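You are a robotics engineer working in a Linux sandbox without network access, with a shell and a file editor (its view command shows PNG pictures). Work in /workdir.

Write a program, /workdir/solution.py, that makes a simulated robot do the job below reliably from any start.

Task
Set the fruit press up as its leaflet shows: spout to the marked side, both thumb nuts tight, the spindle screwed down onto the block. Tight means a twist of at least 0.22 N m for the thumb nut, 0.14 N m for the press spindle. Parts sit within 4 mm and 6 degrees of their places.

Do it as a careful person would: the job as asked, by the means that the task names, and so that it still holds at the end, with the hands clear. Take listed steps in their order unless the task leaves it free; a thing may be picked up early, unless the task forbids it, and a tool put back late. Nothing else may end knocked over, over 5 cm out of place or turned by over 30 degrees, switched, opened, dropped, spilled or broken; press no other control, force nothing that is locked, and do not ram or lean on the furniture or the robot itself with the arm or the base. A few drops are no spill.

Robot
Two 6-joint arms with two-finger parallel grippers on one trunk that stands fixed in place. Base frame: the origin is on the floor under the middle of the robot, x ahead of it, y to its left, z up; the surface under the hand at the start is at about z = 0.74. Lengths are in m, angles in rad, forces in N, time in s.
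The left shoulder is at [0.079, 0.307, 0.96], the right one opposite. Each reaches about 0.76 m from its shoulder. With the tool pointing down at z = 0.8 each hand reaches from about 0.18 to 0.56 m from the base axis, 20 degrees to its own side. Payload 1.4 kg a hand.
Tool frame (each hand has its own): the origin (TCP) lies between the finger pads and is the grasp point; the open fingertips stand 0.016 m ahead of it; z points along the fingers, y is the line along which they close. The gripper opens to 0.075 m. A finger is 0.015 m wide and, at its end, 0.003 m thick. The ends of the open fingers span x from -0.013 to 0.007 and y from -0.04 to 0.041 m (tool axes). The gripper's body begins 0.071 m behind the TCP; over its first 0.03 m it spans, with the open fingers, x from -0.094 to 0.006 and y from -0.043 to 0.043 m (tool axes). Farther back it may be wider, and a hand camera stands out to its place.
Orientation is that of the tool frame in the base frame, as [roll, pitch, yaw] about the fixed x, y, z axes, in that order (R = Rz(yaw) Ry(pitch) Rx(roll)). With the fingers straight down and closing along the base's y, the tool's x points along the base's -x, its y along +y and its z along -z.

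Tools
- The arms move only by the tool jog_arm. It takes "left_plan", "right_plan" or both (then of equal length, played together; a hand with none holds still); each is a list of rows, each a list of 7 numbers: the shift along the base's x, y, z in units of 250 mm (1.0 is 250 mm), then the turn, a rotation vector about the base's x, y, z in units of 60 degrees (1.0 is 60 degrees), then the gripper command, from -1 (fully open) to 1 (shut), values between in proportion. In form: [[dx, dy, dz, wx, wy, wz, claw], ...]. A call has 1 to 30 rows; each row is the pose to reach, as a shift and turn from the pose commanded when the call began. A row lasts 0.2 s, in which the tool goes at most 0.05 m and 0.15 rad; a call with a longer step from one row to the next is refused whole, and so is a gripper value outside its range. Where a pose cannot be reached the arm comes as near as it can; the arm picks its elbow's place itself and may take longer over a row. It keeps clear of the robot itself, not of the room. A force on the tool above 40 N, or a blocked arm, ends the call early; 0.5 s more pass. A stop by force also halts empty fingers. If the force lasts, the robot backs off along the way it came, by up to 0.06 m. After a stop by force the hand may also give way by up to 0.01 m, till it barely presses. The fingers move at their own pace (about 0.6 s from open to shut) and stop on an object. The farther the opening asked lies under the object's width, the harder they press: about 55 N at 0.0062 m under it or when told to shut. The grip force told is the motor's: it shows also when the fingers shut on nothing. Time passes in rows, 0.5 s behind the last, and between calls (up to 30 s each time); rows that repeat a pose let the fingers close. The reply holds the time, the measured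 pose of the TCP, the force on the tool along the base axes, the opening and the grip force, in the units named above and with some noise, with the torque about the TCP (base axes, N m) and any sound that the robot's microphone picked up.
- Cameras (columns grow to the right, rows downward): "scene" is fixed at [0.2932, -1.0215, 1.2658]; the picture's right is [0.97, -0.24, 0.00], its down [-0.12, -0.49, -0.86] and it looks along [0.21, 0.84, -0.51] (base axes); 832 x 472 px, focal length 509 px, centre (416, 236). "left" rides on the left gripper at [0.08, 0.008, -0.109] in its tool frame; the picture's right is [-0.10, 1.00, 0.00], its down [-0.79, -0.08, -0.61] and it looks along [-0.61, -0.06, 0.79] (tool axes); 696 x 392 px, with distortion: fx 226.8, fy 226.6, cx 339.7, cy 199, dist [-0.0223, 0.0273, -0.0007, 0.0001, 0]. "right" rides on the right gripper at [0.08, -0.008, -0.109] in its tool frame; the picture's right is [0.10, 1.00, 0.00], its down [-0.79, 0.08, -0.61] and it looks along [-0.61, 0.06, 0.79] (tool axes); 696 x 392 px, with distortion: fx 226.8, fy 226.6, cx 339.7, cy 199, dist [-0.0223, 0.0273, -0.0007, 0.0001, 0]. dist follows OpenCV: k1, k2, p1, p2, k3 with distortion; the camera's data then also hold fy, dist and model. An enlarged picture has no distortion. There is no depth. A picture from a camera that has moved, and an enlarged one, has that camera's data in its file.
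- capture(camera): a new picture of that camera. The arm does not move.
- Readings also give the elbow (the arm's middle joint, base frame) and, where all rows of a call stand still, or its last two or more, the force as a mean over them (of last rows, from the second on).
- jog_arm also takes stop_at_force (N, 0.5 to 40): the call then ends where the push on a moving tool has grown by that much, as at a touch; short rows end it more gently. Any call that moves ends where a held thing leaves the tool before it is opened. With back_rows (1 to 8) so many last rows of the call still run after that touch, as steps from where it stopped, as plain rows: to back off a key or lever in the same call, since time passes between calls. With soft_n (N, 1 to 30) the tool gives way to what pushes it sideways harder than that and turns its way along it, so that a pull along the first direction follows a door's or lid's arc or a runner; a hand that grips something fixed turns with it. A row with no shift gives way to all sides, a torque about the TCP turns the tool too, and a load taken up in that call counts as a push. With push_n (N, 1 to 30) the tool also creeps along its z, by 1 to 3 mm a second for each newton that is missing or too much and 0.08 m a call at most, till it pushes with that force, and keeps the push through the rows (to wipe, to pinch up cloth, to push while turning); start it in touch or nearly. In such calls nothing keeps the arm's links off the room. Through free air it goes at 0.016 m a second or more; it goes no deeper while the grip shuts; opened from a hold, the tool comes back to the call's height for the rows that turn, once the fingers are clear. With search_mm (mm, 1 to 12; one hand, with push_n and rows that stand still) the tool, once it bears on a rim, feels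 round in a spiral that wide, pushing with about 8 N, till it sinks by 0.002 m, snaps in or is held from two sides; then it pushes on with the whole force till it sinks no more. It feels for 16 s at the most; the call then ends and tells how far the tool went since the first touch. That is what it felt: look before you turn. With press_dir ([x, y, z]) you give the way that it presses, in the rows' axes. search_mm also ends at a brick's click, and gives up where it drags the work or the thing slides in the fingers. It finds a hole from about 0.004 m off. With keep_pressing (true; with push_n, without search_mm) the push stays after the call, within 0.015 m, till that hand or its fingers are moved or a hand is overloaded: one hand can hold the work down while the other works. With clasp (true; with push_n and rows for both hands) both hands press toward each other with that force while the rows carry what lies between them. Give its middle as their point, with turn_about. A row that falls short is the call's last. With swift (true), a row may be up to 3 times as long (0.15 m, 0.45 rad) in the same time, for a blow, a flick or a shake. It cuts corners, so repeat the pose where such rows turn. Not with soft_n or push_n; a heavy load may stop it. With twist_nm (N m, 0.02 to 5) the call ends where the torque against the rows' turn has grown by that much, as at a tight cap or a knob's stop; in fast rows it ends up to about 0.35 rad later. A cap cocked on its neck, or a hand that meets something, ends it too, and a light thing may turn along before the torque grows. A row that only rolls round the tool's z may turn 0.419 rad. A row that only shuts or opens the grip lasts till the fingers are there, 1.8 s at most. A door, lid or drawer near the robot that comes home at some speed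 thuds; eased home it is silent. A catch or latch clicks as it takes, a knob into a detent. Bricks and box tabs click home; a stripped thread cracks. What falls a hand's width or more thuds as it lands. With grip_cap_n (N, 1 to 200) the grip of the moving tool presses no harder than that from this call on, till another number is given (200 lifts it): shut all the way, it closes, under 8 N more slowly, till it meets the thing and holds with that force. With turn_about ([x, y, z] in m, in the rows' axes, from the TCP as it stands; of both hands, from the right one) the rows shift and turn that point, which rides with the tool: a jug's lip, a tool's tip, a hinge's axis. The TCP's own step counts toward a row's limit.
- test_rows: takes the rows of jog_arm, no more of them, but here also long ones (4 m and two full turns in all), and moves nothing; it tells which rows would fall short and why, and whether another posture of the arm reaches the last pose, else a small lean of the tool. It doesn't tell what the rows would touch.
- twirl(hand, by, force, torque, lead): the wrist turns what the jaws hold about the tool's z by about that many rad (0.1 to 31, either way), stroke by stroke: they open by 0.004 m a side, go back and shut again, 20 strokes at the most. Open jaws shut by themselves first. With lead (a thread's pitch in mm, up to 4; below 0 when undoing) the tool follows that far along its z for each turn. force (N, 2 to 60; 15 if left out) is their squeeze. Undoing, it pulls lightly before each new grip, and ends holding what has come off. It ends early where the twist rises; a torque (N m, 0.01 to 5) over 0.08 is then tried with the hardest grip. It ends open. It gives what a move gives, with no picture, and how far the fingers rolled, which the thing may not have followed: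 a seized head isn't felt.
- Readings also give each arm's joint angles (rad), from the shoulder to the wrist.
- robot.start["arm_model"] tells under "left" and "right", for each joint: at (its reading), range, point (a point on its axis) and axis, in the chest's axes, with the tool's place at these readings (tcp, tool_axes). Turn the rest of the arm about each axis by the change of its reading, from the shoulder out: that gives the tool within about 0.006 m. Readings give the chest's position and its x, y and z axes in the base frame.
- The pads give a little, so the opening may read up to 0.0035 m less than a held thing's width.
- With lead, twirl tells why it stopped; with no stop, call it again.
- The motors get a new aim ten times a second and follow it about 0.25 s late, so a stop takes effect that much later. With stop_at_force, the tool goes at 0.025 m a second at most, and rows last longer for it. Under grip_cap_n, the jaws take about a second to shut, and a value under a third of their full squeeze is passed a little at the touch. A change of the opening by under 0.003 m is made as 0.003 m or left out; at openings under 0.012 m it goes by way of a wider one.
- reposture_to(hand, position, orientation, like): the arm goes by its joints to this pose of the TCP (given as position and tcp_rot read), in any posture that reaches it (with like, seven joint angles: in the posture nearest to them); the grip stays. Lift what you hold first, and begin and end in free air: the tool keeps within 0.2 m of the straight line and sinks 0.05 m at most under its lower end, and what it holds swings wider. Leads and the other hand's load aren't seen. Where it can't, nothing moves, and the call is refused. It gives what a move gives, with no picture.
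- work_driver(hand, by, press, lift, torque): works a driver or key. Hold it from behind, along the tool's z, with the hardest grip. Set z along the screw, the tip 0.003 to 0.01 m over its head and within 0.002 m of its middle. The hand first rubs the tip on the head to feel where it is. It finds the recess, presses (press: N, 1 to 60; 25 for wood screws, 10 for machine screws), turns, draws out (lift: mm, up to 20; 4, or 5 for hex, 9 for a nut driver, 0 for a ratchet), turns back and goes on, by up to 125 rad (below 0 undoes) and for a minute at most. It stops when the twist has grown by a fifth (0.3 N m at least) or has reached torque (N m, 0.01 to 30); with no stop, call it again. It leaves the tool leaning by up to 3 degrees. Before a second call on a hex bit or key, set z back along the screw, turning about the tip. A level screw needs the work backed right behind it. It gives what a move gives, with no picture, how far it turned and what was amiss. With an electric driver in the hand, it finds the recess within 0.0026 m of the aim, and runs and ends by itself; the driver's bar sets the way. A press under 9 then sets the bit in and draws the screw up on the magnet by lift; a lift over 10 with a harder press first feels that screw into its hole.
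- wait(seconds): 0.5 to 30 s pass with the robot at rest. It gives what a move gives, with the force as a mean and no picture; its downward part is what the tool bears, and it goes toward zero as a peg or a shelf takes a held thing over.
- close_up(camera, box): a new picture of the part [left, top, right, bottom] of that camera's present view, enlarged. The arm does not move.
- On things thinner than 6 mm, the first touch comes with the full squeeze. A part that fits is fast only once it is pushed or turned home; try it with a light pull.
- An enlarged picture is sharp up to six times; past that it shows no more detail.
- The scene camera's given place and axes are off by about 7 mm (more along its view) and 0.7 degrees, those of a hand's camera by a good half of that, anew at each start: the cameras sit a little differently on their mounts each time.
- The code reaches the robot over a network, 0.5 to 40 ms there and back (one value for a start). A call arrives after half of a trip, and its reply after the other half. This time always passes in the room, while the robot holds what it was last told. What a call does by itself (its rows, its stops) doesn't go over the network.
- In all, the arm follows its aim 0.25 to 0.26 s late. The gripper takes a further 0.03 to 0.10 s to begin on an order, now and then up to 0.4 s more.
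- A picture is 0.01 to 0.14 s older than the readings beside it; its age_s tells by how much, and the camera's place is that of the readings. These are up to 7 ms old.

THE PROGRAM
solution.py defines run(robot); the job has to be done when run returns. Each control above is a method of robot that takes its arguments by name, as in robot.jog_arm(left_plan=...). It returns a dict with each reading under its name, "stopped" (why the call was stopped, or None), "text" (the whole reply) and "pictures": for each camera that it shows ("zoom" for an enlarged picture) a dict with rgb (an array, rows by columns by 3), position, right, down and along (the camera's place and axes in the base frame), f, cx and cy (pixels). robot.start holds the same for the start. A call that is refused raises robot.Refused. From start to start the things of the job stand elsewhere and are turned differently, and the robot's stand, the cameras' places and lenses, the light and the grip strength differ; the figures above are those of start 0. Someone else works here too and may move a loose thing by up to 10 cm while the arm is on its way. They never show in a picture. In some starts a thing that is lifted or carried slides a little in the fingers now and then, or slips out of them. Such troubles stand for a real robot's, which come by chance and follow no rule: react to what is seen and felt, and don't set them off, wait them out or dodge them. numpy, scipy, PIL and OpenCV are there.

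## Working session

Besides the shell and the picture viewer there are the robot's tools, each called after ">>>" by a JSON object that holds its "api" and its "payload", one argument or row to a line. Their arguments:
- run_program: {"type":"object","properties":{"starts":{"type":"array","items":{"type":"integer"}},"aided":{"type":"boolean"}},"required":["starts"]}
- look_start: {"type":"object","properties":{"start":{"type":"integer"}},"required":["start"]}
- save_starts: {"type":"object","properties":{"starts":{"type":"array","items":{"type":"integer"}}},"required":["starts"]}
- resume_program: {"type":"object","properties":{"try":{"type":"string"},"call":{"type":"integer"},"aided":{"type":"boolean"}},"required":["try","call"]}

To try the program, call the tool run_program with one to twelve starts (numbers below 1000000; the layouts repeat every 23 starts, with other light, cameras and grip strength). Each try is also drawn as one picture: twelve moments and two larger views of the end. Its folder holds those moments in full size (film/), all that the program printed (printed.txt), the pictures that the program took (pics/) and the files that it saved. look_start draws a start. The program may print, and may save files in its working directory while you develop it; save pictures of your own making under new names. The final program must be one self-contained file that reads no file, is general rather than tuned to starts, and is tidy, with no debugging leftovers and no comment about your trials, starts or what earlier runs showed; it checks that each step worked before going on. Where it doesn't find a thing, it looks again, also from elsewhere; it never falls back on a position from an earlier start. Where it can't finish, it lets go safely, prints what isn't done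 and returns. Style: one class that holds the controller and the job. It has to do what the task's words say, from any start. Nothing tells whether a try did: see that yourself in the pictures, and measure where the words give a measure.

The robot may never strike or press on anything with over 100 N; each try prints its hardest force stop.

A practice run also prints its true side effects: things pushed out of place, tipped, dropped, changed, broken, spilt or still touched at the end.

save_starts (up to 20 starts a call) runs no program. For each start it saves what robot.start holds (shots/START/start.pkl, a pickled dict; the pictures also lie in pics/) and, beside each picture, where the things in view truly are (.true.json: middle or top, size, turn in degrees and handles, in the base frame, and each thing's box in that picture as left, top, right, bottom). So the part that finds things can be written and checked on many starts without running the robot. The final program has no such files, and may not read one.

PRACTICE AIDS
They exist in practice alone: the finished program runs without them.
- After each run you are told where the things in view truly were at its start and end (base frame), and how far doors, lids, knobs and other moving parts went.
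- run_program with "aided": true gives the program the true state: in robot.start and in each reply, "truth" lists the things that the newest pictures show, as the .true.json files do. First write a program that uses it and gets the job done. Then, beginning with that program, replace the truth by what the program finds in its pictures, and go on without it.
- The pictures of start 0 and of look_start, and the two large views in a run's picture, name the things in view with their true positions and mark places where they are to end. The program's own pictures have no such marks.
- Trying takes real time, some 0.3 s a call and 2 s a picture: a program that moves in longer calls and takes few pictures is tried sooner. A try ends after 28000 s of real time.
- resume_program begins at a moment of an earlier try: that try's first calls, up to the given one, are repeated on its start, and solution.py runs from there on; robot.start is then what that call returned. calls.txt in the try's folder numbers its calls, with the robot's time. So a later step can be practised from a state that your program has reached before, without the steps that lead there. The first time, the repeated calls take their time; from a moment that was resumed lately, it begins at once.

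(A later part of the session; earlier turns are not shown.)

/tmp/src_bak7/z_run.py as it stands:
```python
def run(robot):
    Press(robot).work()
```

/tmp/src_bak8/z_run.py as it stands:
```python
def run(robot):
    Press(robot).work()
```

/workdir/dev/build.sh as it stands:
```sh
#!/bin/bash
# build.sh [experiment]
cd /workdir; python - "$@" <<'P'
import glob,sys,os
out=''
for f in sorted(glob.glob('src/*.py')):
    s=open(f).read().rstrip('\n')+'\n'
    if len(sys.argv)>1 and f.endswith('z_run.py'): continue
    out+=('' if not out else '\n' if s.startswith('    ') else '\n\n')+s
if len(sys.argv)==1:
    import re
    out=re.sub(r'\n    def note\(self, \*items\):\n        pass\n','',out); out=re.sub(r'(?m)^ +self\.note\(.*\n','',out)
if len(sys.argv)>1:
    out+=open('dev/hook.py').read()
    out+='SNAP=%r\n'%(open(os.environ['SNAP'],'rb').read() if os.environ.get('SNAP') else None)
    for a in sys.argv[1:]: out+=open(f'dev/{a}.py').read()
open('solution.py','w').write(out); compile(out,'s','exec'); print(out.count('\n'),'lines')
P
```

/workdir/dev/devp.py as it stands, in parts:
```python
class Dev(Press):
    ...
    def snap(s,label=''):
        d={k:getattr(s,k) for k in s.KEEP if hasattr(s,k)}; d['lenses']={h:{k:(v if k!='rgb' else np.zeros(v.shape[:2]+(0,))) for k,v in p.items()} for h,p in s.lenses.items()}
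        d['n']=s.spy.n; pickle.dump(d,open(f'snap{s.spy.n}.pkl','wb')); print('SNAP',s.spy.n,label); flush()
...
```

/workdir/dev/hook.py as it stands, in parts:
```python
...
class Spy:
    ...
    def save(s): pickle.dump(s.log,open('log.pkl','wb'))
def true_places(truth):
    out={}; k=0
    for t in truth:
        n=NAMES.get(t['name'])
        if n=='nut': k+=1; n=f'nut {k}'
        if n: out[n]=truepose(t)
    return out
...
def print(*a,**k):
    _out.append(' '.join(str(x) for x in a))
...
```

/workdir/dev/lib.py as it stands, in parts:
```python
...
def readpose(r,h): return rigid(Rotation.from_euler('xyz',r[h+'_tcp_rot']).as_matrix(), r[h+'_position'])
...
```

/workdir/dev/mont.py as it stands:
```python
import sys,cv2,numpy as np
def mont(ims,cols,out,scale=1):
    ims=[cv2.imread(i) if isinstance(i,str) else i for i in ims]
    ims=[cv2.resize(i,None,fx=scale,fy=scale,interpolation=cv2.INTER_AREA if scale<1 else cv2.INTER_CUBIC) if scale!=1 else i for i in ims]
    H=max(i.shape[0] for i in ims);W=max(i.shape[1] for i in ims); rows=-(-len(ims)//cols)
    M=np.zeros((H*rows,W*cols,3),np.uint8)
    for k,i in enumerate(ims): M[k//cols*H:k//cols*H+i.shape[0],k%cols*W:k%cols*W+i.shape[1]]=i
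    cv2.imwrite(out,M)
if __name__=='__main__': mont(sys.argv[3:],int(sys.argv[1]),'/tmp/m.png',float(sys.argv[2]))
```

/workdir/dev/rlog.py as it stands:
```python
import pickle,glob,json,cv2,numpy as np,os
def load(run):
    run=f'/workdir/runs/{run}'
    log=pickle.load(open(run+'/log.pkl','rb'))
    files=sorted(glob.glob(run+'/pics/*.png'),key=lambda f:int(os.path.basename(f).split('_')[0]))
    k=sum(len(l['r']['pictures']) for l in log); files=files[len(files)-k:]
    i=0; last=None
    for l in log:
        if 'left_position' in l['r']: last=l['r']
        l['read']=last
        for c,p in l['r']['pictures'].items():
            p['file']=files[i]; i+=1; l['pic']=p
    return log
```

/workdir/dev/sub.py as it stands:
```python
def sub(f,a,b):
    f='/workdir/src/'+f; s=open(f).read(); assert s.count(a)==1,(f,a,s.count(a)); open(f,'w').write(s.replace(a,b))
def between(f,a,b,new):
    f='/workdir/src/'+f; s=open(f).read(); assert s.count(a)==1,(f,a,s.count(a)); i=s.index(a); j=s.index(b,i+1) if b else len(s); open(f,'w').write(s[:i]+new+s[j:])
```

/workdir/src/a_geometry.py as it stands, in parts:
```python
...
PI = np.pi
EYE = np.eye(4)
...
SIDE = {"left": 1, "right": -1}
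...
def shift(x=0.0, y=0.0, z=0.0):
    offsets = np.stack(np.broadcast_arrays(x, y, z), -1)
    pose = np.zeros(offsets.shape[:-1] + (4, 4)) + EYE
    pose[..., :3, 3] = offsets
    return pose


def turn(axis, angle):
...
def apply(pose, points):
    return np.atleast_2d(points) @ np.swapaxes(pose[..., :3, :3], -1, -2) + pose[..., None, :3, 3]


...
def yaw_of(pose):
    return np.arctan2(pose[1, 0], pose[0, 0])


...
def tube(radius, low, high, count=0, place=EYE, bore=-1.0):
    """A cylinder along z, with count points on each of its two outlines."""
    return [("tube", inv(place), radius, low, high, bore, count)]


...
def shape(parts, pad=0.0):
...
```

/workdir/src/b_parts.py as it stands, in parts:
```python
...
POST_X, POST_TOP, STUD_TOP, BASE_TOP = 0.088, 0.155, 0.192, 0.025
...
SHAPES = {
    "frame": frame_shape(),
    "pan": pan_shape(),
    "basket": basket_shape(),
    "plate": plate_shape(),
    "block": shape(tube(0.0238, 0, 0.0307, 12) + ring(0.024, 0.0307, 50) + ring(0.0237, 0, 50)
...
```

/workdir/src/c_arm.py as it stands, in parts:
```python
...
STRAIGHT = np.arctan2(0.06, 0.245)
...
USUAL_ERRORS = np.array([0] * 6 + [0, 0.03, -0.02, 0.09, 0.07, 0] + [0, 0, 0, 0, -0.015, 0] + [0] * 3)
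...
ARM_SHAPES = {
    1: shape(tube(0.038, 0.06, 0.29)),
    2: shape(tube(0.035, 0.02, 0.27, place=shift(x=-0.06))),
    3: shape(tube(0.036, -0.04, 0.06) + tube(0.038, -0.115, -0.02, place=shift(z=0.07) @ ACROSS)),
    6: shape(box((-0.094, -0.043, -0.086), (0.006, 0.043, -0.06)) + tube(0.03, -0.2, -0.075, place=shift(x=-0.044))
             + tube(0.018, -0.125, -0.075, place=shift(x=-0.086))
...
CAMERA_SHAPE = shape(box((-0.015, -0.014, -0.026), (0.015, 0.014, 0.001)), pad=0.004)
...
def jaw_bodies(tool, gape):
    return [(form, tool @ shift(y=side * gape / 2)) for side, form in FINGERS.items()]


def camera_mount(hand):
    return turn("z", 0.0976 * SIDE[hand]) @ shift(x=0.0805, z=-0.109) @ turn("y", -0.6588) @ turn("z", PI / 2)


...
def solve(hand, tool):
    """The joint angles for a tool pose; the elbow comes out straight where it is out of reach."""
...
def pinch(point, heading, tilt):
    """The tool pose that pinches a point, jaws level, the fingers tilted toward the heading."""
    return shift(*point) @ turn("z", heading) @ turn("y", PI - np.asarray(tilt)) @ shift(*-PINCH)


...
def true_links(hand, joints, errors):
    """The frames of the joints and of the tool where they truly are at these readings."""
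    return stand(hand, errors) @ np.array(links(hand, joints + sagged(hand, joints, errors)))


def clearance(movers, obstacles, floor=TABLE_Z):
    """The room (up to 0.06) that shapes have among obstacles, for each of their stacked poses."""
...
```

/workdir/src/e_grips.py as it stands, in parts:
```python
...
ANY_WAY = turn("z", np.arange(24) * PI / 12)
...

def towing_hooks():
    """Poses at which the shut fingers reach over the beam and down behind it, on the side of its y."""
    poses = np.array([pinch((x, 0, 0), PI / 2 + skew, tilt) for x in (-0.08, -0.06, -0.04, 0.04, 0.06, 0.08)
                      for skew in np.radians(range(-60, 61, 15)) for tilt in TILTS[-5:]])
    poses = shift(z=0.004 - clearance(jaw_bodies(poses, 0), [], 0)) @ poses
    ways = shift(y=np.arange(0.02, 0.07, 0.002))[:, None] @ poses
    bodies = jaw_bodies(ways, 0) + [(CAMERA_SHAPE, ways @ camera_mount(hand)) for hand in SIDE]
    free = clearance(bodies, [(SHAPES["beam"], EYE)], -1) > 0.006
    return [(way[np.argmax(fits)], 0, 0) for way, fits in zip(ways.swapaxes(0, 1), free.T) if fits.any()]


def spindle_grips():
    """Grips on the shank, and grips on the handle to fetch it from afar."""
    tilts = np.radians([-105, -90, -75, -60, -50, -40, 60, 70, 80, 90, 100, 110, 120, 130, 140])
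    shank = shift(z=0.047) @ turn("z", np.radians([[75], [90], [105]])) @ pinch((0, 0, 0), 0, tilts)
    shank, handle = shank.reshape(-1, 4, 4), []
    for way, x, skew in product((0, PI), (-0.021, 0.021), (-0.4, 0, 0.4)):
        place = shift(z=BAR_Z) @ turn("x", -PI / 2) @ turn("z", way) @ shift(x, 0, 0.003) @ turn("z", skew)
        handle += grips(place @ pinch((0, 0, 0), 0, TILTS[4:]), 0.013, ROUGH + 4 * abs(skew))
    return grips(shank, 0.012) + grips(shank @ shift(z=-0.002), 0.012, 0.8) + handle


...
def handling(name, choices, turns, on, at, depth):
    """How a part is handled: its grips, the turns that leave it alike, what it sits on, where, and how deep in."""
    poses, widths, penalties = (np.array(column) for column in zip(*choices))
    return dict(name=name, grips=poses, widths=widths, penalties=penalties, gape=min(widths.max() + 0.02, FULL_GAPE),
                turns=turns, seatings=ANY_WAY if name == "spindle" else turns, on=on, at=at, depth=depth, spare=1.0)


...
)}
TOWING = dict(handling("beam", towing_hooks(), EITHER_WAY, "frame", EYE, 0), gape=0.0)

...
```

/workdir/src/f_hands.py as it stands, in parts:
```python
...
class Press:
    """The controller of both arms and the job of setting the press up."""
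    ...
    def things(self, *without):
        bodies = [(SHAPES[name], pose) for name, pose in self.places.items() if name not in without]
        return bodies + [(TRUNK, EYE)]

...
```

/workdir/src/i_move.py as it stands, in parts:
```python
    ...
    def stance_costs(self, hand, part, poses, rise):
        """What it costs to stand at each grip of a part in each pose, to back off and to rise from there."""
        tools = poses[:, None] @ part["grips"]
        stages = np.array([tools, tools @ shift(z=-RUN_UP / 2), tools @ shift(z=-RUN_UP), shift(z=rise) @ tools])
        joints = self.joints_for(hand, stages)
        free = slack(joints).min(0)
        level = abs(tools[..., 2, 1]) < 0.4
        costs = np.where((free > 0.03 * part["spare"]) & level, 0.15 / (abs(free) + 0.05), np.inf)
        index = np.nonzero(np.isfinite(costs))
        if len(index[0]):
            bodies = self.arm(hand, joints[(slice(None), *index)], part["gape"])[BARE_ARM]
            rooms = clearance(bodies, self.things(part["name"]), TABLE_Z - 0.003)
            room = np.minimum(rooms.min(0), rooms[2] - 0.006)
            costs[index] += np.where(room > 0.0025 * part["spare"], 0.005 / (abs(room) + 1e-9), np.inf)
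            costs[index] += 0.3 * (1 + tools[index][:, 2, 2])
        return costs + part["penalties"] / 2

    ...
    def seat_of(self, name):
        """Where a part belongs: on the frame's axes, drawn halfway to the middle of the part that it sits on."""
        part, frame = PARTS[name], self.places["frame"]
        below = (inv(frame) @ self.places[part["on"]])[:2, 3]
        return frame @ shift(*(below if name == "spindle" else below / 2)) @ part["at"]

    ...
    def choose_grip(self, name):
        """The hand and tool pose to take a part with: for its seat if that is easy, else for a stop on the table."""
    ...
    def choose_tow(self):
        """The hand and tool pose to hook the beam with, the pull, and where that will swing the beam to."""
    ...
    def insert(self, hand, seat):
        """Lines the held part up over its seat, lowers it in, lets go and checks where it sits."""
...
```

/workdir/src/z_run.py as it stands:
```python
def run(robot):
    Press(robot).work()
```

```bash
cd /workdir/dev; sed -n 30,80p lib.py; cat > /tmp/q.py <<'E'
import sys; sys.path.insert(0,'/workdir/dev')
from lib import *
import types
L=pickle.load(open('/workdir/runs/033_start81/log.pkl','rb'))
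d=pickle.load(open('/tmp/snap.pkl','rb'))
for l in L:
    if 418<=l['n']<=442 and l['name']=='jog_arm':
        r=l['r']; j=solve('right',readpose(r,'right')); fr=true_links('right',j,d['errors']['right'])
        out=[]
        for k in (1,2,3,6):
            c={n:clearance([(ARM_SHAPES[k],fr[k])],[(SHAPES[n],p)],0) for n,p in d['places'].items()}
            n=min(c,key=c.get); out.append(f'{k}:{n} {c[n]*1000:.0f}')
        print(l['n'],np.round(j,2),out,'lean' if 'leant' in r['text'] else '', fr[2][:3,3], fr[3][:3,3])
print(d['places']['frame'][:3,3])
E
python /tmp/q.py; ls ../runs/033_start81/film | head -20
```

```text
    c=np.array(t['centre'],float); Y=turn('z',np.radians(t['yaw']))
    if t['name']=='press spindle': return shift(*c)@Y@turn('x',np.radians(t['tilt']))@shift(z=-.048)
    c[2]=t['foot_top_z'][0]
    return shift(*c)@Y@shift(y=.016*(t['name']=='juice pan'))
def bundle(pics,Ms,make,par,free,rounds=4,L=4,bodies=lambda i:(),sig=1.0):
    for it in range(rounds):
        sh=make(par); A=np.zeros((len(free),)*2); b=np.zeros(len(free)); sc=[]
        shs=[make({**par,k:par[k]+1e-5}) for k in free]
        for i,pic in enumerate(pics):
            Ms[i],_,s=match([pic],sh,Ms[i],spread(.01,.01,.1,.1),bodies(i),widths=(L,3,2)); sc.append(s); M=Ms[i]
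            eye=pic['pose'][:3,3]; e=apply(inv(M),eye)[0]
            q,uv,nrm=outline(pic,sh,M,bodies(i)); allq=apply(M,contours(sh,e)[0])
            idx=[np.argmin(norm(allq-x,axis=1)) for x in q]
            Jp=np.array([((project(pic,apply(M,contours(s2,e)[0][idx]))-uv)*nrm).sum(1)/1e-5 for s2 in shs]).T
            pos,st=crossings(pic,uv,nrm,L+2)
            local=apply(inv(pic['pose']),q)
            g=(np.c_[nrm,-(nrm*local[:,:2]).sum(1)/local[:,2]]*pic['f']/local[:,2:])@pic['pose'][:3,:3].T; J=np.c_[g,np.cross(q-M[:3,3],g)]
            w=st*np.exp(-.5*(pos/sig)**2); w=w/(w.sum(1)+.15)[:,None]; W=w.sum(1); y=(w*pos).sum(1)
            Hi=inv(J.T@(J*W[:,None])+np.eye(6)*1); B=Jp.T@(J*W[:,None])
            A+=Jp.T@(Jp*W[:,None])-B@Hi@B.T; b+=Jp.T@y-B@Hi@J.T@y
        d=np.linalg.solve(A+np.eye(len(free))/.001**2,b)*1.3
        for k,v in zip(free,d): par[k]+=v
    print({k:round(float(v)*1000,2) for k,v in par.items()},np.round(sc,2))
    return par
def spypic(l):
    p=dict(l['pic']); p['rgb']=cv2.imread(p['file'])[...,::-1].copy(); p['tensors']={}; p['features']=features(p['rgb']); p['hand']=h=l['args']['camera']
    p['centre']=np.array([p['cx'],p['cy']])-.5; p['x']=x=l['extra']; p['tag']=l['tag']; p['n']=l['n']; p['truth']=l['r'].get('truth')
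    p['q']=solve(h,readpose(x['reading'],h)); e=x['errors'][h]
    p['tool']=true_links(h,p['q'],e)[-1] if len(e)>15 else links(h,p['q']+sagged(h,p['q'],e))[-1]; p['pose']=p['tool']@nudge(EYE,np.r_[0,0,0,e[-3:]])@x['mounts'][h]
    return p
exec(open('/workdir/dev/hook.py').read().split('_print=print')[0])
import types
def restore(run,n=None):
    L=load(run); st=int(run.split('start')[1])
    l=[l for l in L if l['extra'] and (n is None or l['n']<=n)][-1]; x=l['extra']
    start=dict(x['reading']); start['pictures']={h:dict(json.load(open(f'/workdir/runs/{run}/pics/000_{h}.json')),rgb=np.zeros((392,696,3))) for h in SIDE}
    P=Press(types.SimpleNamespace(start=start)); P.places=dict(x['places']); P.errors=dict(x['errors']); P.mounts=dict(x['mounts']); P.held=dict(x['held'])
    P.gape={h:start[h+'_grip_width'] for h in SIDE}
    return P,L
418 [0.34 1.41 0.55 0.26 0.34 0.36] ['1:frame 60', '2:frame 24', '3:frame 53', '6:frame 35']  [ 0.3407 -0.1979  0.9953] [ 0.5743 -0.1114  0.9554]
419 [0.34 1.44 0.51 0.29 0.34 0.36] ['1:frame 60', '2:frame 22', '3:frame 54', '6:beam 33'] lean [ 0.342  -0.1985  0.9882] [ 0.5766 -0.1126  0.9535]
420 [0.34 1.43 0.55 0.28 0.34 0.36] ['1:frame 60', '2:frame 19', '3:frame 51', '6:beam 27'] lean [ 0.3415 -0.1984  0.9915] [ 0.5749 -0.1126  0.9494]
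421 [0.34 1.43 0.55 0.28 0.35 0.37] ['1:frame 60', '2:frame 20', '3:frame 52', '6:beam 29'] lean [ 0.3414 -0.1983  0.9918] [ 0.575  -0.1125  0.9507]
422 [0.34 1.43 0.54 0.27 0.34 0.37] ['1:frame 60', '2:frame 19', '3:frame 52', '6:beam 28'] lean [ 0.3416 -0.1984  0.9906] [ 0.5753 -0.1127  0.9495]
423 [0.34 1.43 0.55 0.27 0.34 0.37] ['1:frame 60', '2:frame 19', '3:frame 51', '6:beam 28'] lean [ 0.3414 -0.1984  0.9918] [ 0.5748 -0.1126  0.9493]
424 [0.34 1.43 0.54 0.28 0.35 0.37] ['1:frame 60', '2:frame 20', '3:frame 52', '6:beam 28'] lean [ 0.3415 -0.1981  0.9907] [ 0.5751 -0.1121  0.9498]
425 [0.34 1.43 0.54 0.28 0.35 0.37] ['1:frame 60', '2:frame 20', '3:frame 52', '6:beam 29'] lean [ 0.3416 -0.1983  0.9902] [ 0.5754 -0.1124  0.9501]
426 [0.34 1.43 0.52 0.29 0.34 0.37] ['1:frame 60', '2:frame 21', '3:frame 53', '6:beam 32'] lean [ 0.3419 -0.1987  0.9898] [ 0.5762 -0.113   0.9532]
427 [0.34 1.43 0.54 0.27 0.34 0.37] ['1:frame 60', '2:frame 20', '3:frame 52', '6:beam 30'] lean [ 0.3418 -0.1989  0.9905] [ 0.5758 -0.1135  0.9506]
428 [0.37 1.14 1.   0.14 0.36 0.39] ['1:frame 60', '2:frame 41', '3:frame 42', '6:frame 42'] lean [ 0.3193 -0.1993  1.0633] [ 0.5407 -0.1117  0.98  ]
429 [ 0.46  0.93  0.96  0.54 -0.01  0.13] ['1:frame 60', '2:frame 60', '3:frame 60', '6:frame 60']  [ 0.2838 -0.1887  1.1107] [ 0.5074 -0.0739  1.0894]
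431 [0.39 1.1  1.04 0.1  0.38 0.38] ['1:frame 60', '2:frame 52', '3:frame 52', '6:frame 56']  [ 0.3124 -0.1961  1.0739] [ 0.5326 -0.1035  0.9926]
433 [0.36 1.25 0.86 0.15 0.38 0.39] ['1:frame 60', '2:frame 32', '3:frame 42', '6:frame 38']  [ 0.3294 -0.1966  1.0367] [ 0.5539 -0.1088  0.9625]
435 [0.35 1.4  0.61 0.24 0.36 0.37] ['1:frame 60', '2:frame 19', '3:frame 49', '6:beam 27']  [ 0.34   -0.1977  0.9987] [ 0.5716 -0.1116  0.9479]
436 [0.35 1.42 0.56 0.25 0.36 0.37] ['1:frame 60', '2:frame 21', '3:frame 52', '6:beam 32']  [ 0.3408 -0.1975  0.9939] [ 0.5738 -0.111   0.951 ]
437 [0.34 1.43 0.54 0.27 0.35 0.36] ['1:frame 60', '2:frame 21', '3:frame 52', '6:beam 30'] lean [ 0.3413 -0.1977  0.9914] [ 0.5747 -0.1113  0.9509]
438 [0.35 1.43 0.55 0.28 0.36 0.36] ['1:frame 60', '2:frame 20', '3:frame 52', '6:beam 28'] lean [ 0.3412 -0.1976  0.9912] [ 0.5745 -0.1111  0.9494]
439 [0.34 1.41 0.58 0.26 0.35 0.37] ['1:frame 60', '2:frame 19', '3:frame 50', '6:beam 26'] lean [ 0.3408 -0.1979  0.9946] [ 0.5733 -0.1119  0.9479]
440 [ 0.35  1.18  1.08 -0.05  0.37  0.38] ['1:frame 60', '2:frame 10', '3:frame 16', '6:beam 27'] lean [ 0.3244 -0.2012  1.0537] [ 0.5367 -0.1207  0.9438]
441 [ 0.4   0.99  1.33 -0.01  0.4   0.41] ['1:frame 60', '2:frame 28', '3:frame 22', '6:frame 34']  [ 0.2986 -0.1993  1.098 ] [ 0.5001 -0.1126  0.9733]
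442 [ 0.4   0.99  1.34 -0.01  0.4   0.41] ['1:frame 60', '2:frame 29', '3:frame 22', '6:frame 36']  [ 0.2976 -0.1996  1.0995] [ 0.499  -0.1128  0.9748]
[ 0.4949 -0.2472  0.74  ]
00_482s.png
01_511s.png
02_511s.png
03_542s.png
04_542s.png
05_572s.png
06_572s.png
07_602s.png
08_602s.png
09_634s.png
10_634s.png
11_664s.png
```

View /workdir/runs/033_start81/film.png

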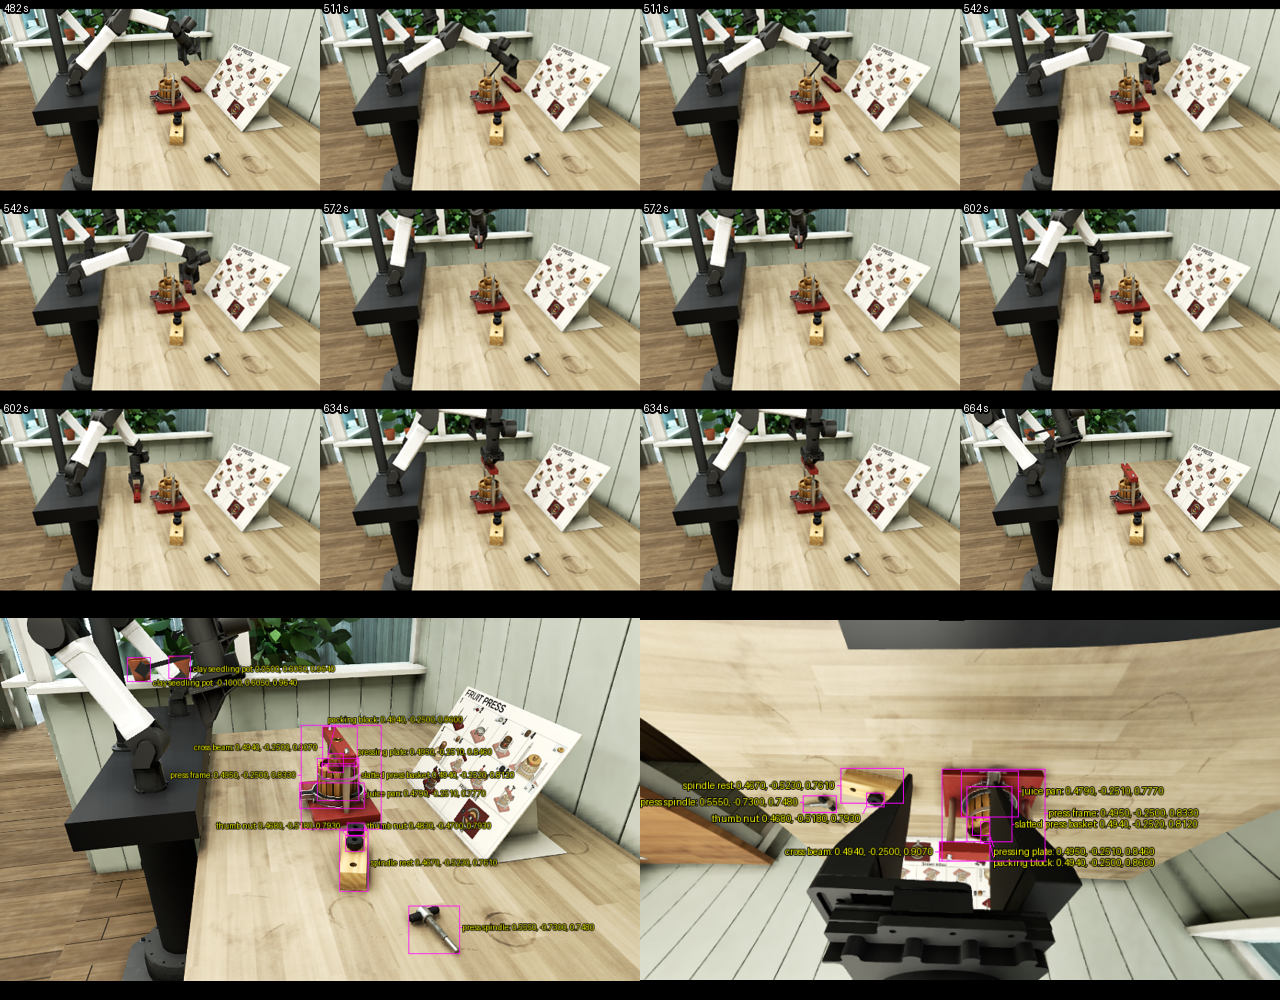

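```bash
cd /workdir; grep -c "leant" runs/*/dev.txt | grep -v ":0"; grep -h "leant" runs/*/dev.txt | sed 's/.*text: //; s/up to.*//' | sort | uniq -c; cat > /tmp/q.py <<'E'
import sys; sys.path.insert(0,'/workdir/dev')
from lib import *
d=pickle.load(open('/tmp/snap.pkl','rb')); F=d['places']['frame']
for run,a,b in (('033_start81',416,470),('032_start81',416,430)):
  L=pickle.load(open(f'/workdir/runs/{run}/log.pkl','rb'))
  for l in L:
    if a<=l['n']<=b and l['name']=='jog_arm':
        r=l['r']; j=solve('right',readpose(r,'right')); fr=true_links('right',j,d['errors']['right'])
        tops=apply(F,[(-POST_X,0,STUD_TOP),(POST_X,0,STUD_TOP)]); q=apply(inv(fr[2]),tops); k=np.argmin(np.hypot(q[:,0]+.06,q[:,1]))
        print(run[:3],l['n'],np.round(q[k]*1000),'lean' if 'leant' in r['text'] else '', r['right_elbow'], fr[2][:3,3])
E
python /tmp/q.py
```

```text
runs/032_start81/dev.txt:2
runs/033_start81/dev.txt:14
     16 the right forearm leant on something, 
033 416 [  3. -28. 197.]  [0.3131, -0.2019, 1.0422] [ 0.3292 -0.1948  1.0353]
033 418 [ -3. -17. 171.]  [0.324, -0.205, 1.0021] [ 0.3407 -0.1979  0.9953]
033 419 [ -6. -16. 167.] lean [0.3251, -0.205, 0.9949] [ 0.342  -0.1985  0.9882]
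033 420 [ -8. -16. 169.] lean [0.3249, -0.2061, 0.9981] [ 0.3415 -0.1984  0.9915]
033 421 [ -7. -16. 169.] lean [0.325, -0.205, 0.997] [ 0.3414 -0.1983  0.9918]
033 422 [ -8. -16. 168.] lean [0.3249, -0.2059, 0.9968] [ 0.3416 -0.1984  0.9906]
033 423 [ -8. -16. 169.] lean [0.3251, -0.206, 0.9982] [ 0.3414 -0.1984  0.9918]
033 424 [ -8. -17. 168.] lean [0.3249, -0.2048, 0.9972] [ 0.3415 -0.1981  0.9907]
033 425 [ -8. -16. 168.] lean [0.3249, -0.205, 0.9959] [ 0.3416 -0.1983  0.9902]
033 426 [ -6. -16. 168.] lean [0.325, -0.2059, 0.9971] [ 0.3419 -0.1987  0.9898]
033 427 [ -7. -15. 168.] lean [0.325, -0.2059, 0.9971] [ 0.3418 -0.1989  0.9905]
033 428 [ 13. -27. 221.] lean [0.3029, -0.206, 1.07] [ 0.3193 -0.1993  1.0633]
033 429 [105. -70. 248.]  [0.2679, -0.1959, 1.1171] [ 0.2838 -0.1887  1.1107]
033 431 [ 21. -37. 231.]  [0.2959, -0.203, 1.0799] [ 0.3124 -0.1961  1.0739]
033 433 [  4. -25. 198.]  [0.3129, -0.2039, 1.0431] [ 0.3294 -0.1966  1.0367]
033 435 [ -8. -18. 172.]  [0.3231, -0.2051, 1.006] [ 0.34   -0.1977  0.9987]
033 436 [ -6. -18. 170.]  [0.3242, -0.205, 1.0001] [ 0.3408 -0.1975  0.9939]
033 437 [ -7. -17. 169.] lean [0.3251, -0.2049, 0.997] [ 0.3413 -0.1977  0.9914]
033 438 [ -8. -17. 168.] lean [0.3249, -0.2048, 0.9981] [ 0.3412 -0.1976  0.9912]
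033 439 [ -8. -17. 170.] lean [0.324, -0.2051, 1.0021] [ 0.3408 -0.1979  0.9946]
033 440 [-17. -21. 212.] lean [0.308, -0.208, 1.06] [ 0.3244 -0.2012  1.0537]
033 441 [-14. -41. 257.]  [0.282, -0.2061, 1.1039] [ 0.2986 -0.1993  1.098 ]
033 442 [-14. -41. 259.]  [0.2813, -0.2069, 1.1061] [ 0.2976 -0.1996  1.0995]
033 443 [286.  18. 519.]  [-0.0558, -0.2829, 1.1859] [-0.0419 -0.2798  1.1773]
033 444 [138.  14. 311.]  [0.24, -0.25, 1.1649] [ 0.2561 -0.2431  1.159 ]
033 447 [151. -43. 282.]  [0.2441, -0.2212, 1.153] [ 0.2605 -0.2141  1.1466]
033 449 [ 38.  91. 198.]  [0.3251, -0.2749, 1.055] [ 0.3422 -0.2674  1.0493]
033 451 [ 21.  84. 187.]  [0.33, -0.2698, 1.039] [ 0.3477 -0.2624  1.0319]
033 453 [  8.  67. 173.]  [0.3349, -0.2568, 1.012] [ 0.3524 -0.2502  1.0068]
033 454 [  8.  66. 172.]  [0.3359, -0.2571, 1.011] [ 0.3527 -0.2499  1.0052]
033 455 [  5.  66. 173.]  [0.3349, -0.2571, 1.013] [ 0.3524 -0.25    1.0071]
033 456 [  6.  66. 175.]  [0.3349, -0.257, 1.016] [ 0.3516 -0.2498  1.0104]
033 457 [ 10.  66. 173.]  [0.335, -0.2571, 1.015] [ 0.3522 -0.2501  1.0081]
033 458 [  6.  67. 171.]  [0.336, -0.2571, 1.012] [ 0.3528 -0.2501  1.0049]
033 459 [  6.  66. 173.]  [0.3352, -0.257, 1.013] [ 0.3524 -0.2498  1.0066]
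033 460 [  6.  66. 174.]  [0.3349, -0.2571, 1.0147] [ 0.3519 -0.25    1.0093]
033 461 [ 13.  66. 175.]  [0.3351, -0.257, 1.0161] [ 0.3516 -0.2502  1.0106]
033 462 [ 12.  66. 175.]  [0.3339, -0.2568, 1.018] [ 0.3514 -0.2499  1.0113]
033 463 [ 22.  66. 177.]  [0.3339, -0.2571, 1.0198] [ 0.3505 -0.2502  1.0153]
033 464 [ 26.  66. 175.]  [0.3342, -0.2571, 1.0181] [ 0.351  -0.2504  1.0135]
033 465 [ 35.  66. 175.]  [0.333, -0.257, 1.022] [ 0.3504 -0.25    1.0158]
033 466 [ 34.  66. 179.]  [0.332, -0.2579, 1.028] [ 0.3491 -0.2506  1.0213]
033 468 [244.  81. 368.]  [0.149, -0.289, 1.215] [ 0.1648 -0.2841  1.2089]
033 469 [234.  83. 384.]  [0.14, -0.2911, 1.217] [ 0.156  -0.2856  1.2111]
033 470 [-127.  -87.  457.]  [0.093, -0.2961, 1.224] [ 0.108  -0.292   1.2176]
032 417 [283.  12. 521.]  [-0.0571, -0.2841, 1.1851] [-0.0429 -0.2812  1.1768]
032 418 [ 19. -31. 252.]  [0.287, -0.2109, 1.1] [ 0.3034 -0.2033  1.0935]
032 419 [ -8. -31. 237.]  [0.295, -0.207, 1.0849] [ 0.3114 -0.2002  1.0788]
032 420 [ -8. -31. 237.]  [0.295, -0.207, 1.0849] [ 0.3112 -0.2001  1.079 ]
032 421 [ -8. -31. 237.]  [0.295, -0.207, 1.0849] [ 0.3111 -0.2001  1.0791]
032 422 [ -7. -31. 237.]  [0.295, -0.207, 1.0849] [ 0.311  -0.2     1.0792]
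032 423 [-17. -32. 229.]  [0.298, -0.2049, 1.078] [ 0.3146 -0.1983  1.0716]
032 424 [-64. -44. 240.] lean [0.286, -0.203, 1.0969] [ 0.3022 -0.196   1.0907]
032 425 [-65. -43. 252.] lean [0.281, -0.206, 1.1061] [ 0.2966 -0.199   1.1006]
```

```bash
cd /workdir; python -c "
from PIL import Image
im=Image.open('runs/033_start81/film/03_542s.png'); print(im.size)
w,h=im.size
im.crop((int(w*.2),0,int(w*.75),int(h*.7))).resize((1100,790),Image.LANCZOS).save('/tmp/a.png')"
```

```text
(640, 400)
```

View /tmp/a.png

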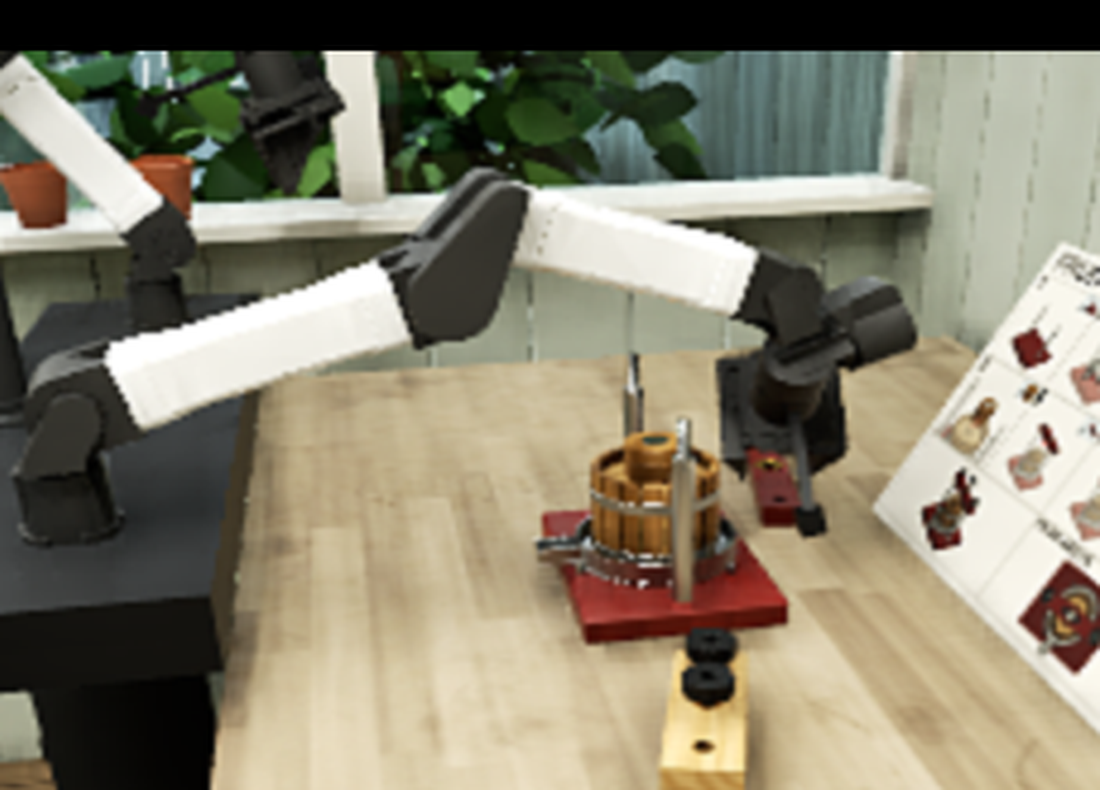

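```bash
cd /workdir; python - <<'E'
import sys; sys.path.insert(0,'/workdir/dev')
from sub import *
sub('c_arm.py','2: shape(tube(0.035, 0.02, 0.27, place=shift(x=-0.06))),','2: shape(tube(0.035, 0.02, 0.27, place=shift(x=-0.06)) + tube(0.038, -0.03, 0.28, place=turn("y", -STRAIGHT))),')
E
cd dev; cat > /tmp/q.py <<'E'
import sys; sys.path.insert(0,'/workdir/dev')
from lib import *
d=pickle.load(open('/tmp/snap.pkl','rb')); F=d['places']['frame']
L=pickle.load(open(f'/workdir/runs/033_start81/log.pkl','rb'))
for l in L:
    if l['n'] in (418,419,420,435,436,437,439,440,454) :
        r=l['r']; j=solve('right',readpose(r,'right')); fr=true_links('right',j,d['errors']['right'])
        print(l['n'],round(clearance([(ARM_SHAPES[2],fr[2])],[(SHAPES['frame'],F)],0)*1000,1),'lean' if 'leant' in r['text'] else '')
print(len(ARM_SHAPES[2]['balls']))
E
python /tmp/q.py;  ONLY=beam OMP_NUM_THREADS=1 python t11.py 0 1 4 12 13 15 17; for r in 029_start61 029_start63 029_start69 029_start70 030_start84 024_start58; do echo $r $(grep -m1 "plan beam" ../runs/$r/dev.txt | cut -c1-40) $(grep -B12 -m1 "plan beam" ../runs/$r/dev.txt | grep -E "review|look" | tail -1 | cut -c1-40); done;  cd ..; SNAP=/tmp/snap.pkl dev/build.sh devp e16
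```

```text
418 4.2 
419 -0.1 lean
420 -1.0 lean
435 0.4 
436 1.4 
437 0.2 lean
439 -0.3 lean
440 -0.4 lean
454 41.7 
17
0 y0.21 beam:r6.8/12 (3.8) r2.2/20 (1.3)  12
1 y0.21 beam:TOWr17.3x-0.08t50p0.04 r7.7/12 (3.8) r2.1/20 (1.2)  15
4 y0.21 beam:r7.4/12 (3.8) r2.1/20 (1.2)  12
12 y0.21 beam:TOWr16.0x0.08t50p0.04 l6.3/50 (4.8) r2.6/10 (1.7)  16
13 y0.21 beam:r7.4/23 (1.1)  1
15 y0.21 beam:TOWr14.8x-0.04t50p0.07 r2.3/50 (0.9)  2
17 y0.21 beam:TOWr14.4x-0.08t50p0.04 r7.3/12 (4.8) r3.2/30 (1.8)  9
029_start61 [495 486s] plan beam left cost inf final [495 486s] review left rest 0.8192
029_start63 [424 431s] plan beam left cost inf final [424 431s] review right rest 0.883
029_start69 [493 569s] plan beam left cost inf final [493 569s] review right spindle 0.6072
029_start70 [401 419s] plan beam left cost inf final [401 419s] review right rest 0.8841
030_start84 [427 473s] plan beam left cost inf final [427 473s] review right nut 2 0.7679
024_start58 [386 415s] plan beam left cost inf final [386 415s] review right rest 0.8289
1988 lines
```

>>> {"api": "resume_program", "payload": {
  "try": "030_start81",
  "call": 413,
  "aided": true
}}

```text
start 81: the program ran to its end; ended at 488 s after 1 calls; force stops 0; side effects: none; picture: runs/034_start81/film.png
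truly, at the start (base frame, m): juice pan middle [0.493, -0.011, 0.751], turned 94.0 degrees; slatted press basket middle [0.319, -0.383, 0.782], turned -12.0 degrees; pressing plate middle [0.334, 0.12, 0.754], turned 88.0 degrees; packing block middle [0.311, -0.024, 0.756], turned 129.0 degrees; cross beam middle [0.632, -0.149, 0.751], turned 97.0 degrees; thumb nut middle [0.483, -0.47, 0.793], turned -107.0 degrees; thumb nut middle [0.468, -0.518, 0.793], turned -107.0 degrees; press spindle middle [0.555, -0.73, 0.748], turned -166.0 degrees; press frame middle [0.495, -0.25, 0.833], turned -90.0 degrees; spindle rest middle [0.467, -0.523, 0.761], turned -107.0 degrees
truly, at the end (base frame, m): juice pan middle [0.479, -0.251, 0.777], turned -90.0 degrees; slatted press basket middle [0.494, -0.252, 0.812], turned 135.0 degrees; pressing plate middle [0.495, -0.251, 0.846], turned 27.0 degrees; packing block middle [0.494, -0.25, 0.86], turned 96.0 degrees; cross beam middle [0.673, -0.059, 0.751], turned 97.0 degrees; thumb nut middle [0.483, -0.47, 0.793], turned -107.0 degrees; thumb nut middle [0.468, -0.518, 0.793], turned -107.0 degrees; press spindle middle [0.555, -0.73, 0.748], turned -166.0 degrees; clay seedling pot middle [0.05, 0.605, 0.964], turned 0.0 degrees; press frame middle [0.495, -0.25, 0.833], turned -90.0 degrees; spindle rest middle [0.467, -0.523, 0.761], turned -107.0 degrees; clay seedling pot middle [-0.1, 0.605, 0.964], turned 0.0 degrees
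[413 0s] plan beam left cost inf final tilt 30 heading -84 at [-0.06  -0.     0.012]
l
    self.take(name)
    ~~~~~~~~~^^^^^^
  File "solution.py", line 1534, in take
    return self.tow()
           ~~~~~~~~^^
  File "solution.py", line 1518, in tow
    hand, goal, pull, end = self.choose_tow()
                            ~~~~~~~~~~~~~~~^^
  File "solution.py", line 1450, in choose_tow
    raise RuntimeError("no hand can reach the beam")
RuntimeError: no hand can reach the beam

real 6 sim 487.9 calls 414 in calls 4
```

```bash
cd /workdir; cat > /tmp/ed.py <<'E'
import sys; sys.path.insert(0,'/workdir/dev')
from sub import *
between('e_grips.py','def towing_hooks():','def spindle_grips','''def towing_hooks():
    """Poses at which the shut fingers reach over the beam and down behind it, on the side of its y."""
    angles = np.radians([(skew, tilt, roll) for skew in range(-60, 61, 15)
                         for tilt, roll in ((30, 0), (40, 0), (50, 0), *product((40, 45, 50, 55), (-90, 90)))])
    poses = pinch((0, 0, 0), PI / 2 + angles[:, 0], angles[:, 1]) @ turn("z", angles[:, 2])
    poses = shift(z=0.004 - clearance(jaw_bodies(poses, 0), [], 0)) @ poses
    hooks = []
    for x in (-0.085, -0.065, -0.04, 0.04, 0.065, 0.085):
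        ways = shift(x, np.arange(0.026, 0.062, 0.002))[:, None] @ poses
        bodies = jaw_bodies(ways, 0) + [(ARM_SHAPES[6], ways), (CAMERA_SHAPE, ways @ camera_mount("left"))]
        free = clearance(bodies, [(SHAPES["beam"], EYE)], -1) > 0.005
        for index in np.flatnonzero(free.any(0)):
            pose = ways[np.argmax(free[:, index]), index]
            if abs(x - 0.025 * pose[0, 2]) < 0.095:
                hooks.append((pose, 0, abs(angles[index, 2])))
    return hooks


''')
sub('e_grips.py','EITHER_WAY, "frame", EYE, 0), gape=0.0)','EITHER_WAY, "frame", EYE, 0), gape=0.0, roll=1.0)')
sub('e_grips.py','''                turns=turns, seatings=ANY_WAY if name == "spindle" else turns, on=on, at=at, depth=depth, spare=1.0)''','''                turns=turns, seatings=ANY_WAY if name == "spindle" else turns, on=on, at=at, depth=depth,
                spare=1.0, roll=0.4)''')
sub('i_move.py','level = abs(tools[..., 2, 1]) < 0.4','level = abs(tools[..., 2, 1]) < part["roll"]')
E
python /tmp/ed.py; cat > dev/t17.py <<'E'
import time; t=time.time()
from lib import *
print('load',round(time.time()-t,1),len(TOWING['grips']))
import types
T=json.load(open('truth.json')); rng=np.random.default_rng(1)
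for st in map(int,sys.argv[1:]):
  for k in range(int(os.environ.get('N',8))):
    start=pickle.load(open(f'../shots/{st}/start.pkl','rb')); P=Press(types.SimpleNamespace(start=start)); P.errors={h:USUAL_ERRORS for h in SIDE}
    P.places=true_places(T[str(st)]); P.places.setdefault('frame',shift(.495,-.25,.74)@turn('z',-PI/2)); P.bench=P.places['frame']; P.fence=(.5,-1); cost=[]
    P.places['leaflet']=P.places['frame']@shift(.05,.21,0)
    for n in ('pan','basket','plate','block'): P.places[n]=P.seat_of(n)
    P.note=lambda w,n,b: cost.append(b[0])
    B=P.places['beam']
    while k:
        a=rng.uniform(-PI/2,PI/2); r=rng.uniform(.05,.1); Q=shift(r*np.cos(a),r*np.sin(a))@B
        if clearance([(SHAPES['beam'],Q)],P.things('beam'),0)>.01: P.places['beam']=Q; break
    o=f"{st} {P.places['beam'][:2,3]} {np.degrees(yaw_of(B)):.0f} "
    for i in range(6):
        c=P.choose_grip('beam')
        if c: o+=f'{c[0][0]}{cost[-1]:.1f}'; break
        try: h,Tl,pull,end=P.choose_tow()
        except RuntimeError: o+='FAIL'; break
        o+=f"TOW{h[0]}x{(inv(P.places['beam'])@Tl)[0,3]:.2f}t{np.degrees(np.arccos(-Tl[2,2])):.0f}r{abs(Tl[2,1]):.1f}p{norm(pull[:3,3]):.2f} "; P.places['beam']=end
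    print(o,flush=True)
E
cd dev; OMP_NUM_THREADS=1 N=6 python t17.py 1 12 15 17 13
```

```text
load 1.4 240
1 [ 0.659 -0.235] -84 TOWrx-0.08t50r0.0p0.04 r7.8
1 [ 0.6685 -0.3108] -84 TOWrx0.08t50r0.0p0.04 TOWrx-0.06t40r0.0p0.04 r7.1
1 [ 0.6598 -0.1728] -84 FAIL
1 [ 0.6629 -0.3096] -84 TOWrx0.08t50r0.0p0.07 r7.1
1 [ 0.6647 -0.171 ] -84 FAIL
1 [ 0.6624 -0.3001] -84 TOWrx0.08t50r0.0p0.07 r7.0
12 [ 0.632 -0.149] 97 TOWrx0.09t50r0.0p0.04 l6.4
12 [ 0.6322 -0.0859] 97 TOWrx0.06t50r0.0p0.07 l5.1
12 [ 0.638  -0.2211] 97 TOWrx-0.09t40r0.0p0.04 TOWrx-0.09t50r0.0p0.04 TOWrx-0.09t50r0.0p0.04 TOWrx0.09t40r0.0p0.04 FAIL
12 [ 0.6559 -0.2053] 97 TOWrx0.09t40r0.6p0.04 r7.8
12 [ 0.655  -0.2444] 97 FAIL
12 [ 0.6383 -0.208 ] 97 TOWrx-0.09t40r0.0p0.04 TOWrx-0.09t50r0.0p0.04 TOWrx-0.09t50r0.0p0.04 TOWrx0.09t40r0.0p0.04 FAIL
15 [ 0.657 -0.474] -92 TOWrx-0.04t50r0.0p0.07 r2.3
15 [ 0.7036 -0.5597] -92 FAIL
15 [ 0.6922 -0.5408] -92 FAIL
15 [ 0.6945 -0.5512] -92 FAIL
15 [ 0.7003 -0.5106] -92 FAIL
15 [ 0.6655 -0.5321] -92 TOWrx-0.07t50r0.0p0.07 r2.5
17 [ 0.648 -0.385] -99 TOWrx-0.09t50r0.0p0.04 r7.3
17 [ 0.6916 -0.4483] -99 TOWrx-0.07t50r0.0p0.07 r4.4
17 [ 0.6609 -0.2961] -99 TOWrx-0.04t50r0.0p0.07 r5.0
17 [ 0.6578 -0.3348] -99 TOWrx-0.04t50r0.0p0.07 r4.1
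17 [ 0.6727 -0.4484] -99 TOWrx-0.06t50r0.0p0.04 r8.1
17 [ 0.6712 -0.4615] -99 TOWrx-0.04t50r0.0p0.04 r7.5
13 [ 0.618 -0.533] -87 r7.4
13 [ 0.6641 -0.5762] -87 TOWrx-0.09t50r0.0p0.07 r2.6
13 [ 0.6612 -0.5669] -87 TOWrx-0.09t50r0.0p0.07 r2.5
13 [ 0.678  -0.4763] -87 TOWrx-0.04t50r0.0p0.07 r2.5
13 [ 0.6668 -0.516 ] -87 TOWrx-0.08t50r0.0p0.07 r2.5
13 [ 0.7002 -0.5515] -87 FAIL
```

```bash
cd /workdir; SNAP=/tmp/snap.pkl dev/build.sh devp e16
```

```text
1996 lines
```

>>> {"api": "resume_program", "payload": {
  "try": "030_start81",
  "call": 413,
  "aided": true
}}

```text
start 81: the program ran to its end; ended at 577 s after 54 calls; force stops 1, the hardest at 40 N; side effects: none; picture: runs/035_start81/film.png
truly, at the start (base frame, m): juice pan middle [0.493, -0.011, 0.751], turned 94.0 degrees; slatted press basket middle [0.319, -0.383, 0.782], turned -12.0 degrees; pressing plate middle [0.334, 0.12, 0.754], turned 88.0 degrees; packing block middle [0.311, -0.024, 0.756], turned 129.0 degrees; cross beam middle [0.632, -0.149, 0.751], turned 97.0 degrees; thumb nut middle [0.483, -0.47, 0.793], turned -107.0 degrees; thumb nut middle [0.468, -0.518, 0.793], turned -107.0 degrees; press spindle middle [0.555, -0.73, 0.748], turned -166.0 degrees; press frame middle [0.495, -0.25, 0.833], turned -90.0 degrees; spindle rest middle [0.467, -0.523, 0.761], turned -107.0 degrees
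truly, at the end (base frame, m): juice pan middle [0.479, -0.251, 0.777], turned -90.0 degrees; slatted press basket middle [0.494, -0.252, 0.812], turned 135.0 degrees; pressing plate middle [0.495, -0.251, 0.846], turned 27.0 degrees; packing block middle [0.494, -0.25, 0.86], turned 96.0 degrees; cross beam middle [0.65, -0.058, 0.751], turned 80.0 degrees; thumb nut middle [0.483, -0.47, 0.793], turned -107.0 degrees; thumb nut middle [0.468, -0.518, 0.793], turned -107.0 degrees; press spindle middle [0.555, -0.73, 0.748], turned -166.0 degrees; clay seedling pot middle [0.05, 0.605, 0.964], turned 0.0 degrees; press frame middle [0.495, -0.25, 0.833], turned -90.0 degrees; spindle rest middle [0.467, -0.523, 0.761], turned -107.0 degrees; clay seedling pot middle [-0.1, 0.605, 0.964], turned 0.0 degrees
[413 0s] plan beam left cost inf final tilt 30 heading -84 at [-0.06  -0.     0.012]
[413 0s] plan beam right cost 17.86 final tilt 40 heading -69 at [0.0412 0.0455 0.0116]
[424 500s] towing [ 0.7175 -0.0887  0.7572]
TRUE [([0.673, -0.059, 0.751], 97.0, 0)]
[425 503s] towed [ 0.6871 -0.0934  0.7695] [9.5, -0.2, -1.4] [ 0.647  -0.0515  0.7391] -102.4077
TRUE [([0.668, -0.059, 0.751], 93.0, 0)]
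[433 518s] plan beam left cost inf final tilt 30 heading -89 at [-0.06  -0.     0.012]
[433 518s] plan beam right cost 16.9 final tilt 50 heading -14 at [0.065  0.048  0.0139]
[445 535s] towing [ 0.7075 -0.1184  0.7576]
TRUE [([0.665, -0.059, 0.751], 91.0, 0)]
[446 538s] towed [ 0.6776 -0.121   0.7645] [1.3, -0.6, -0.9] [ 0.6443 -0.0536  0.7396] -105.336
TRUE [([0.658, -0.059, 0.751], 86.0, 0)]
[454 552s] plan beam right cost 6.56 final tilt 50 heading 80 at [0.06  0.    0.012]
  [462] stopped: stopped in row 3 (right hand): the force on the tool passed its limit at 40 N (the readings are from after the stop); the commanded pose is now the measured one
Trying again: stopped in row 3 (right hand): the force on the tool passed its limit at 40 N (the readings are from after the stop); the commanded pose is now the measured one
[466 570s] plan beam left cost inf final tilt 30 heading -100 at [-0.06   0.     0.012]
l
    self.take(name)
    ~~~~~~~~~^^^^^^
  File "solution.py", line 1542, in take
    return self.tow()
           ~~~~~~~~^^
  File "solution.py", line 1526, in tow
    hand, goal, pull, end = self.choose_tow()
                            ~~~~~~~~~~~~~~~^^
  File "solution.py", line 1458, in choose_tow
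    raise RuntimeError("no hand can reach the beam")
RuntimeError: no hand can reach the beam

real 80 sim 576.6 calls 467 in calls 67
```

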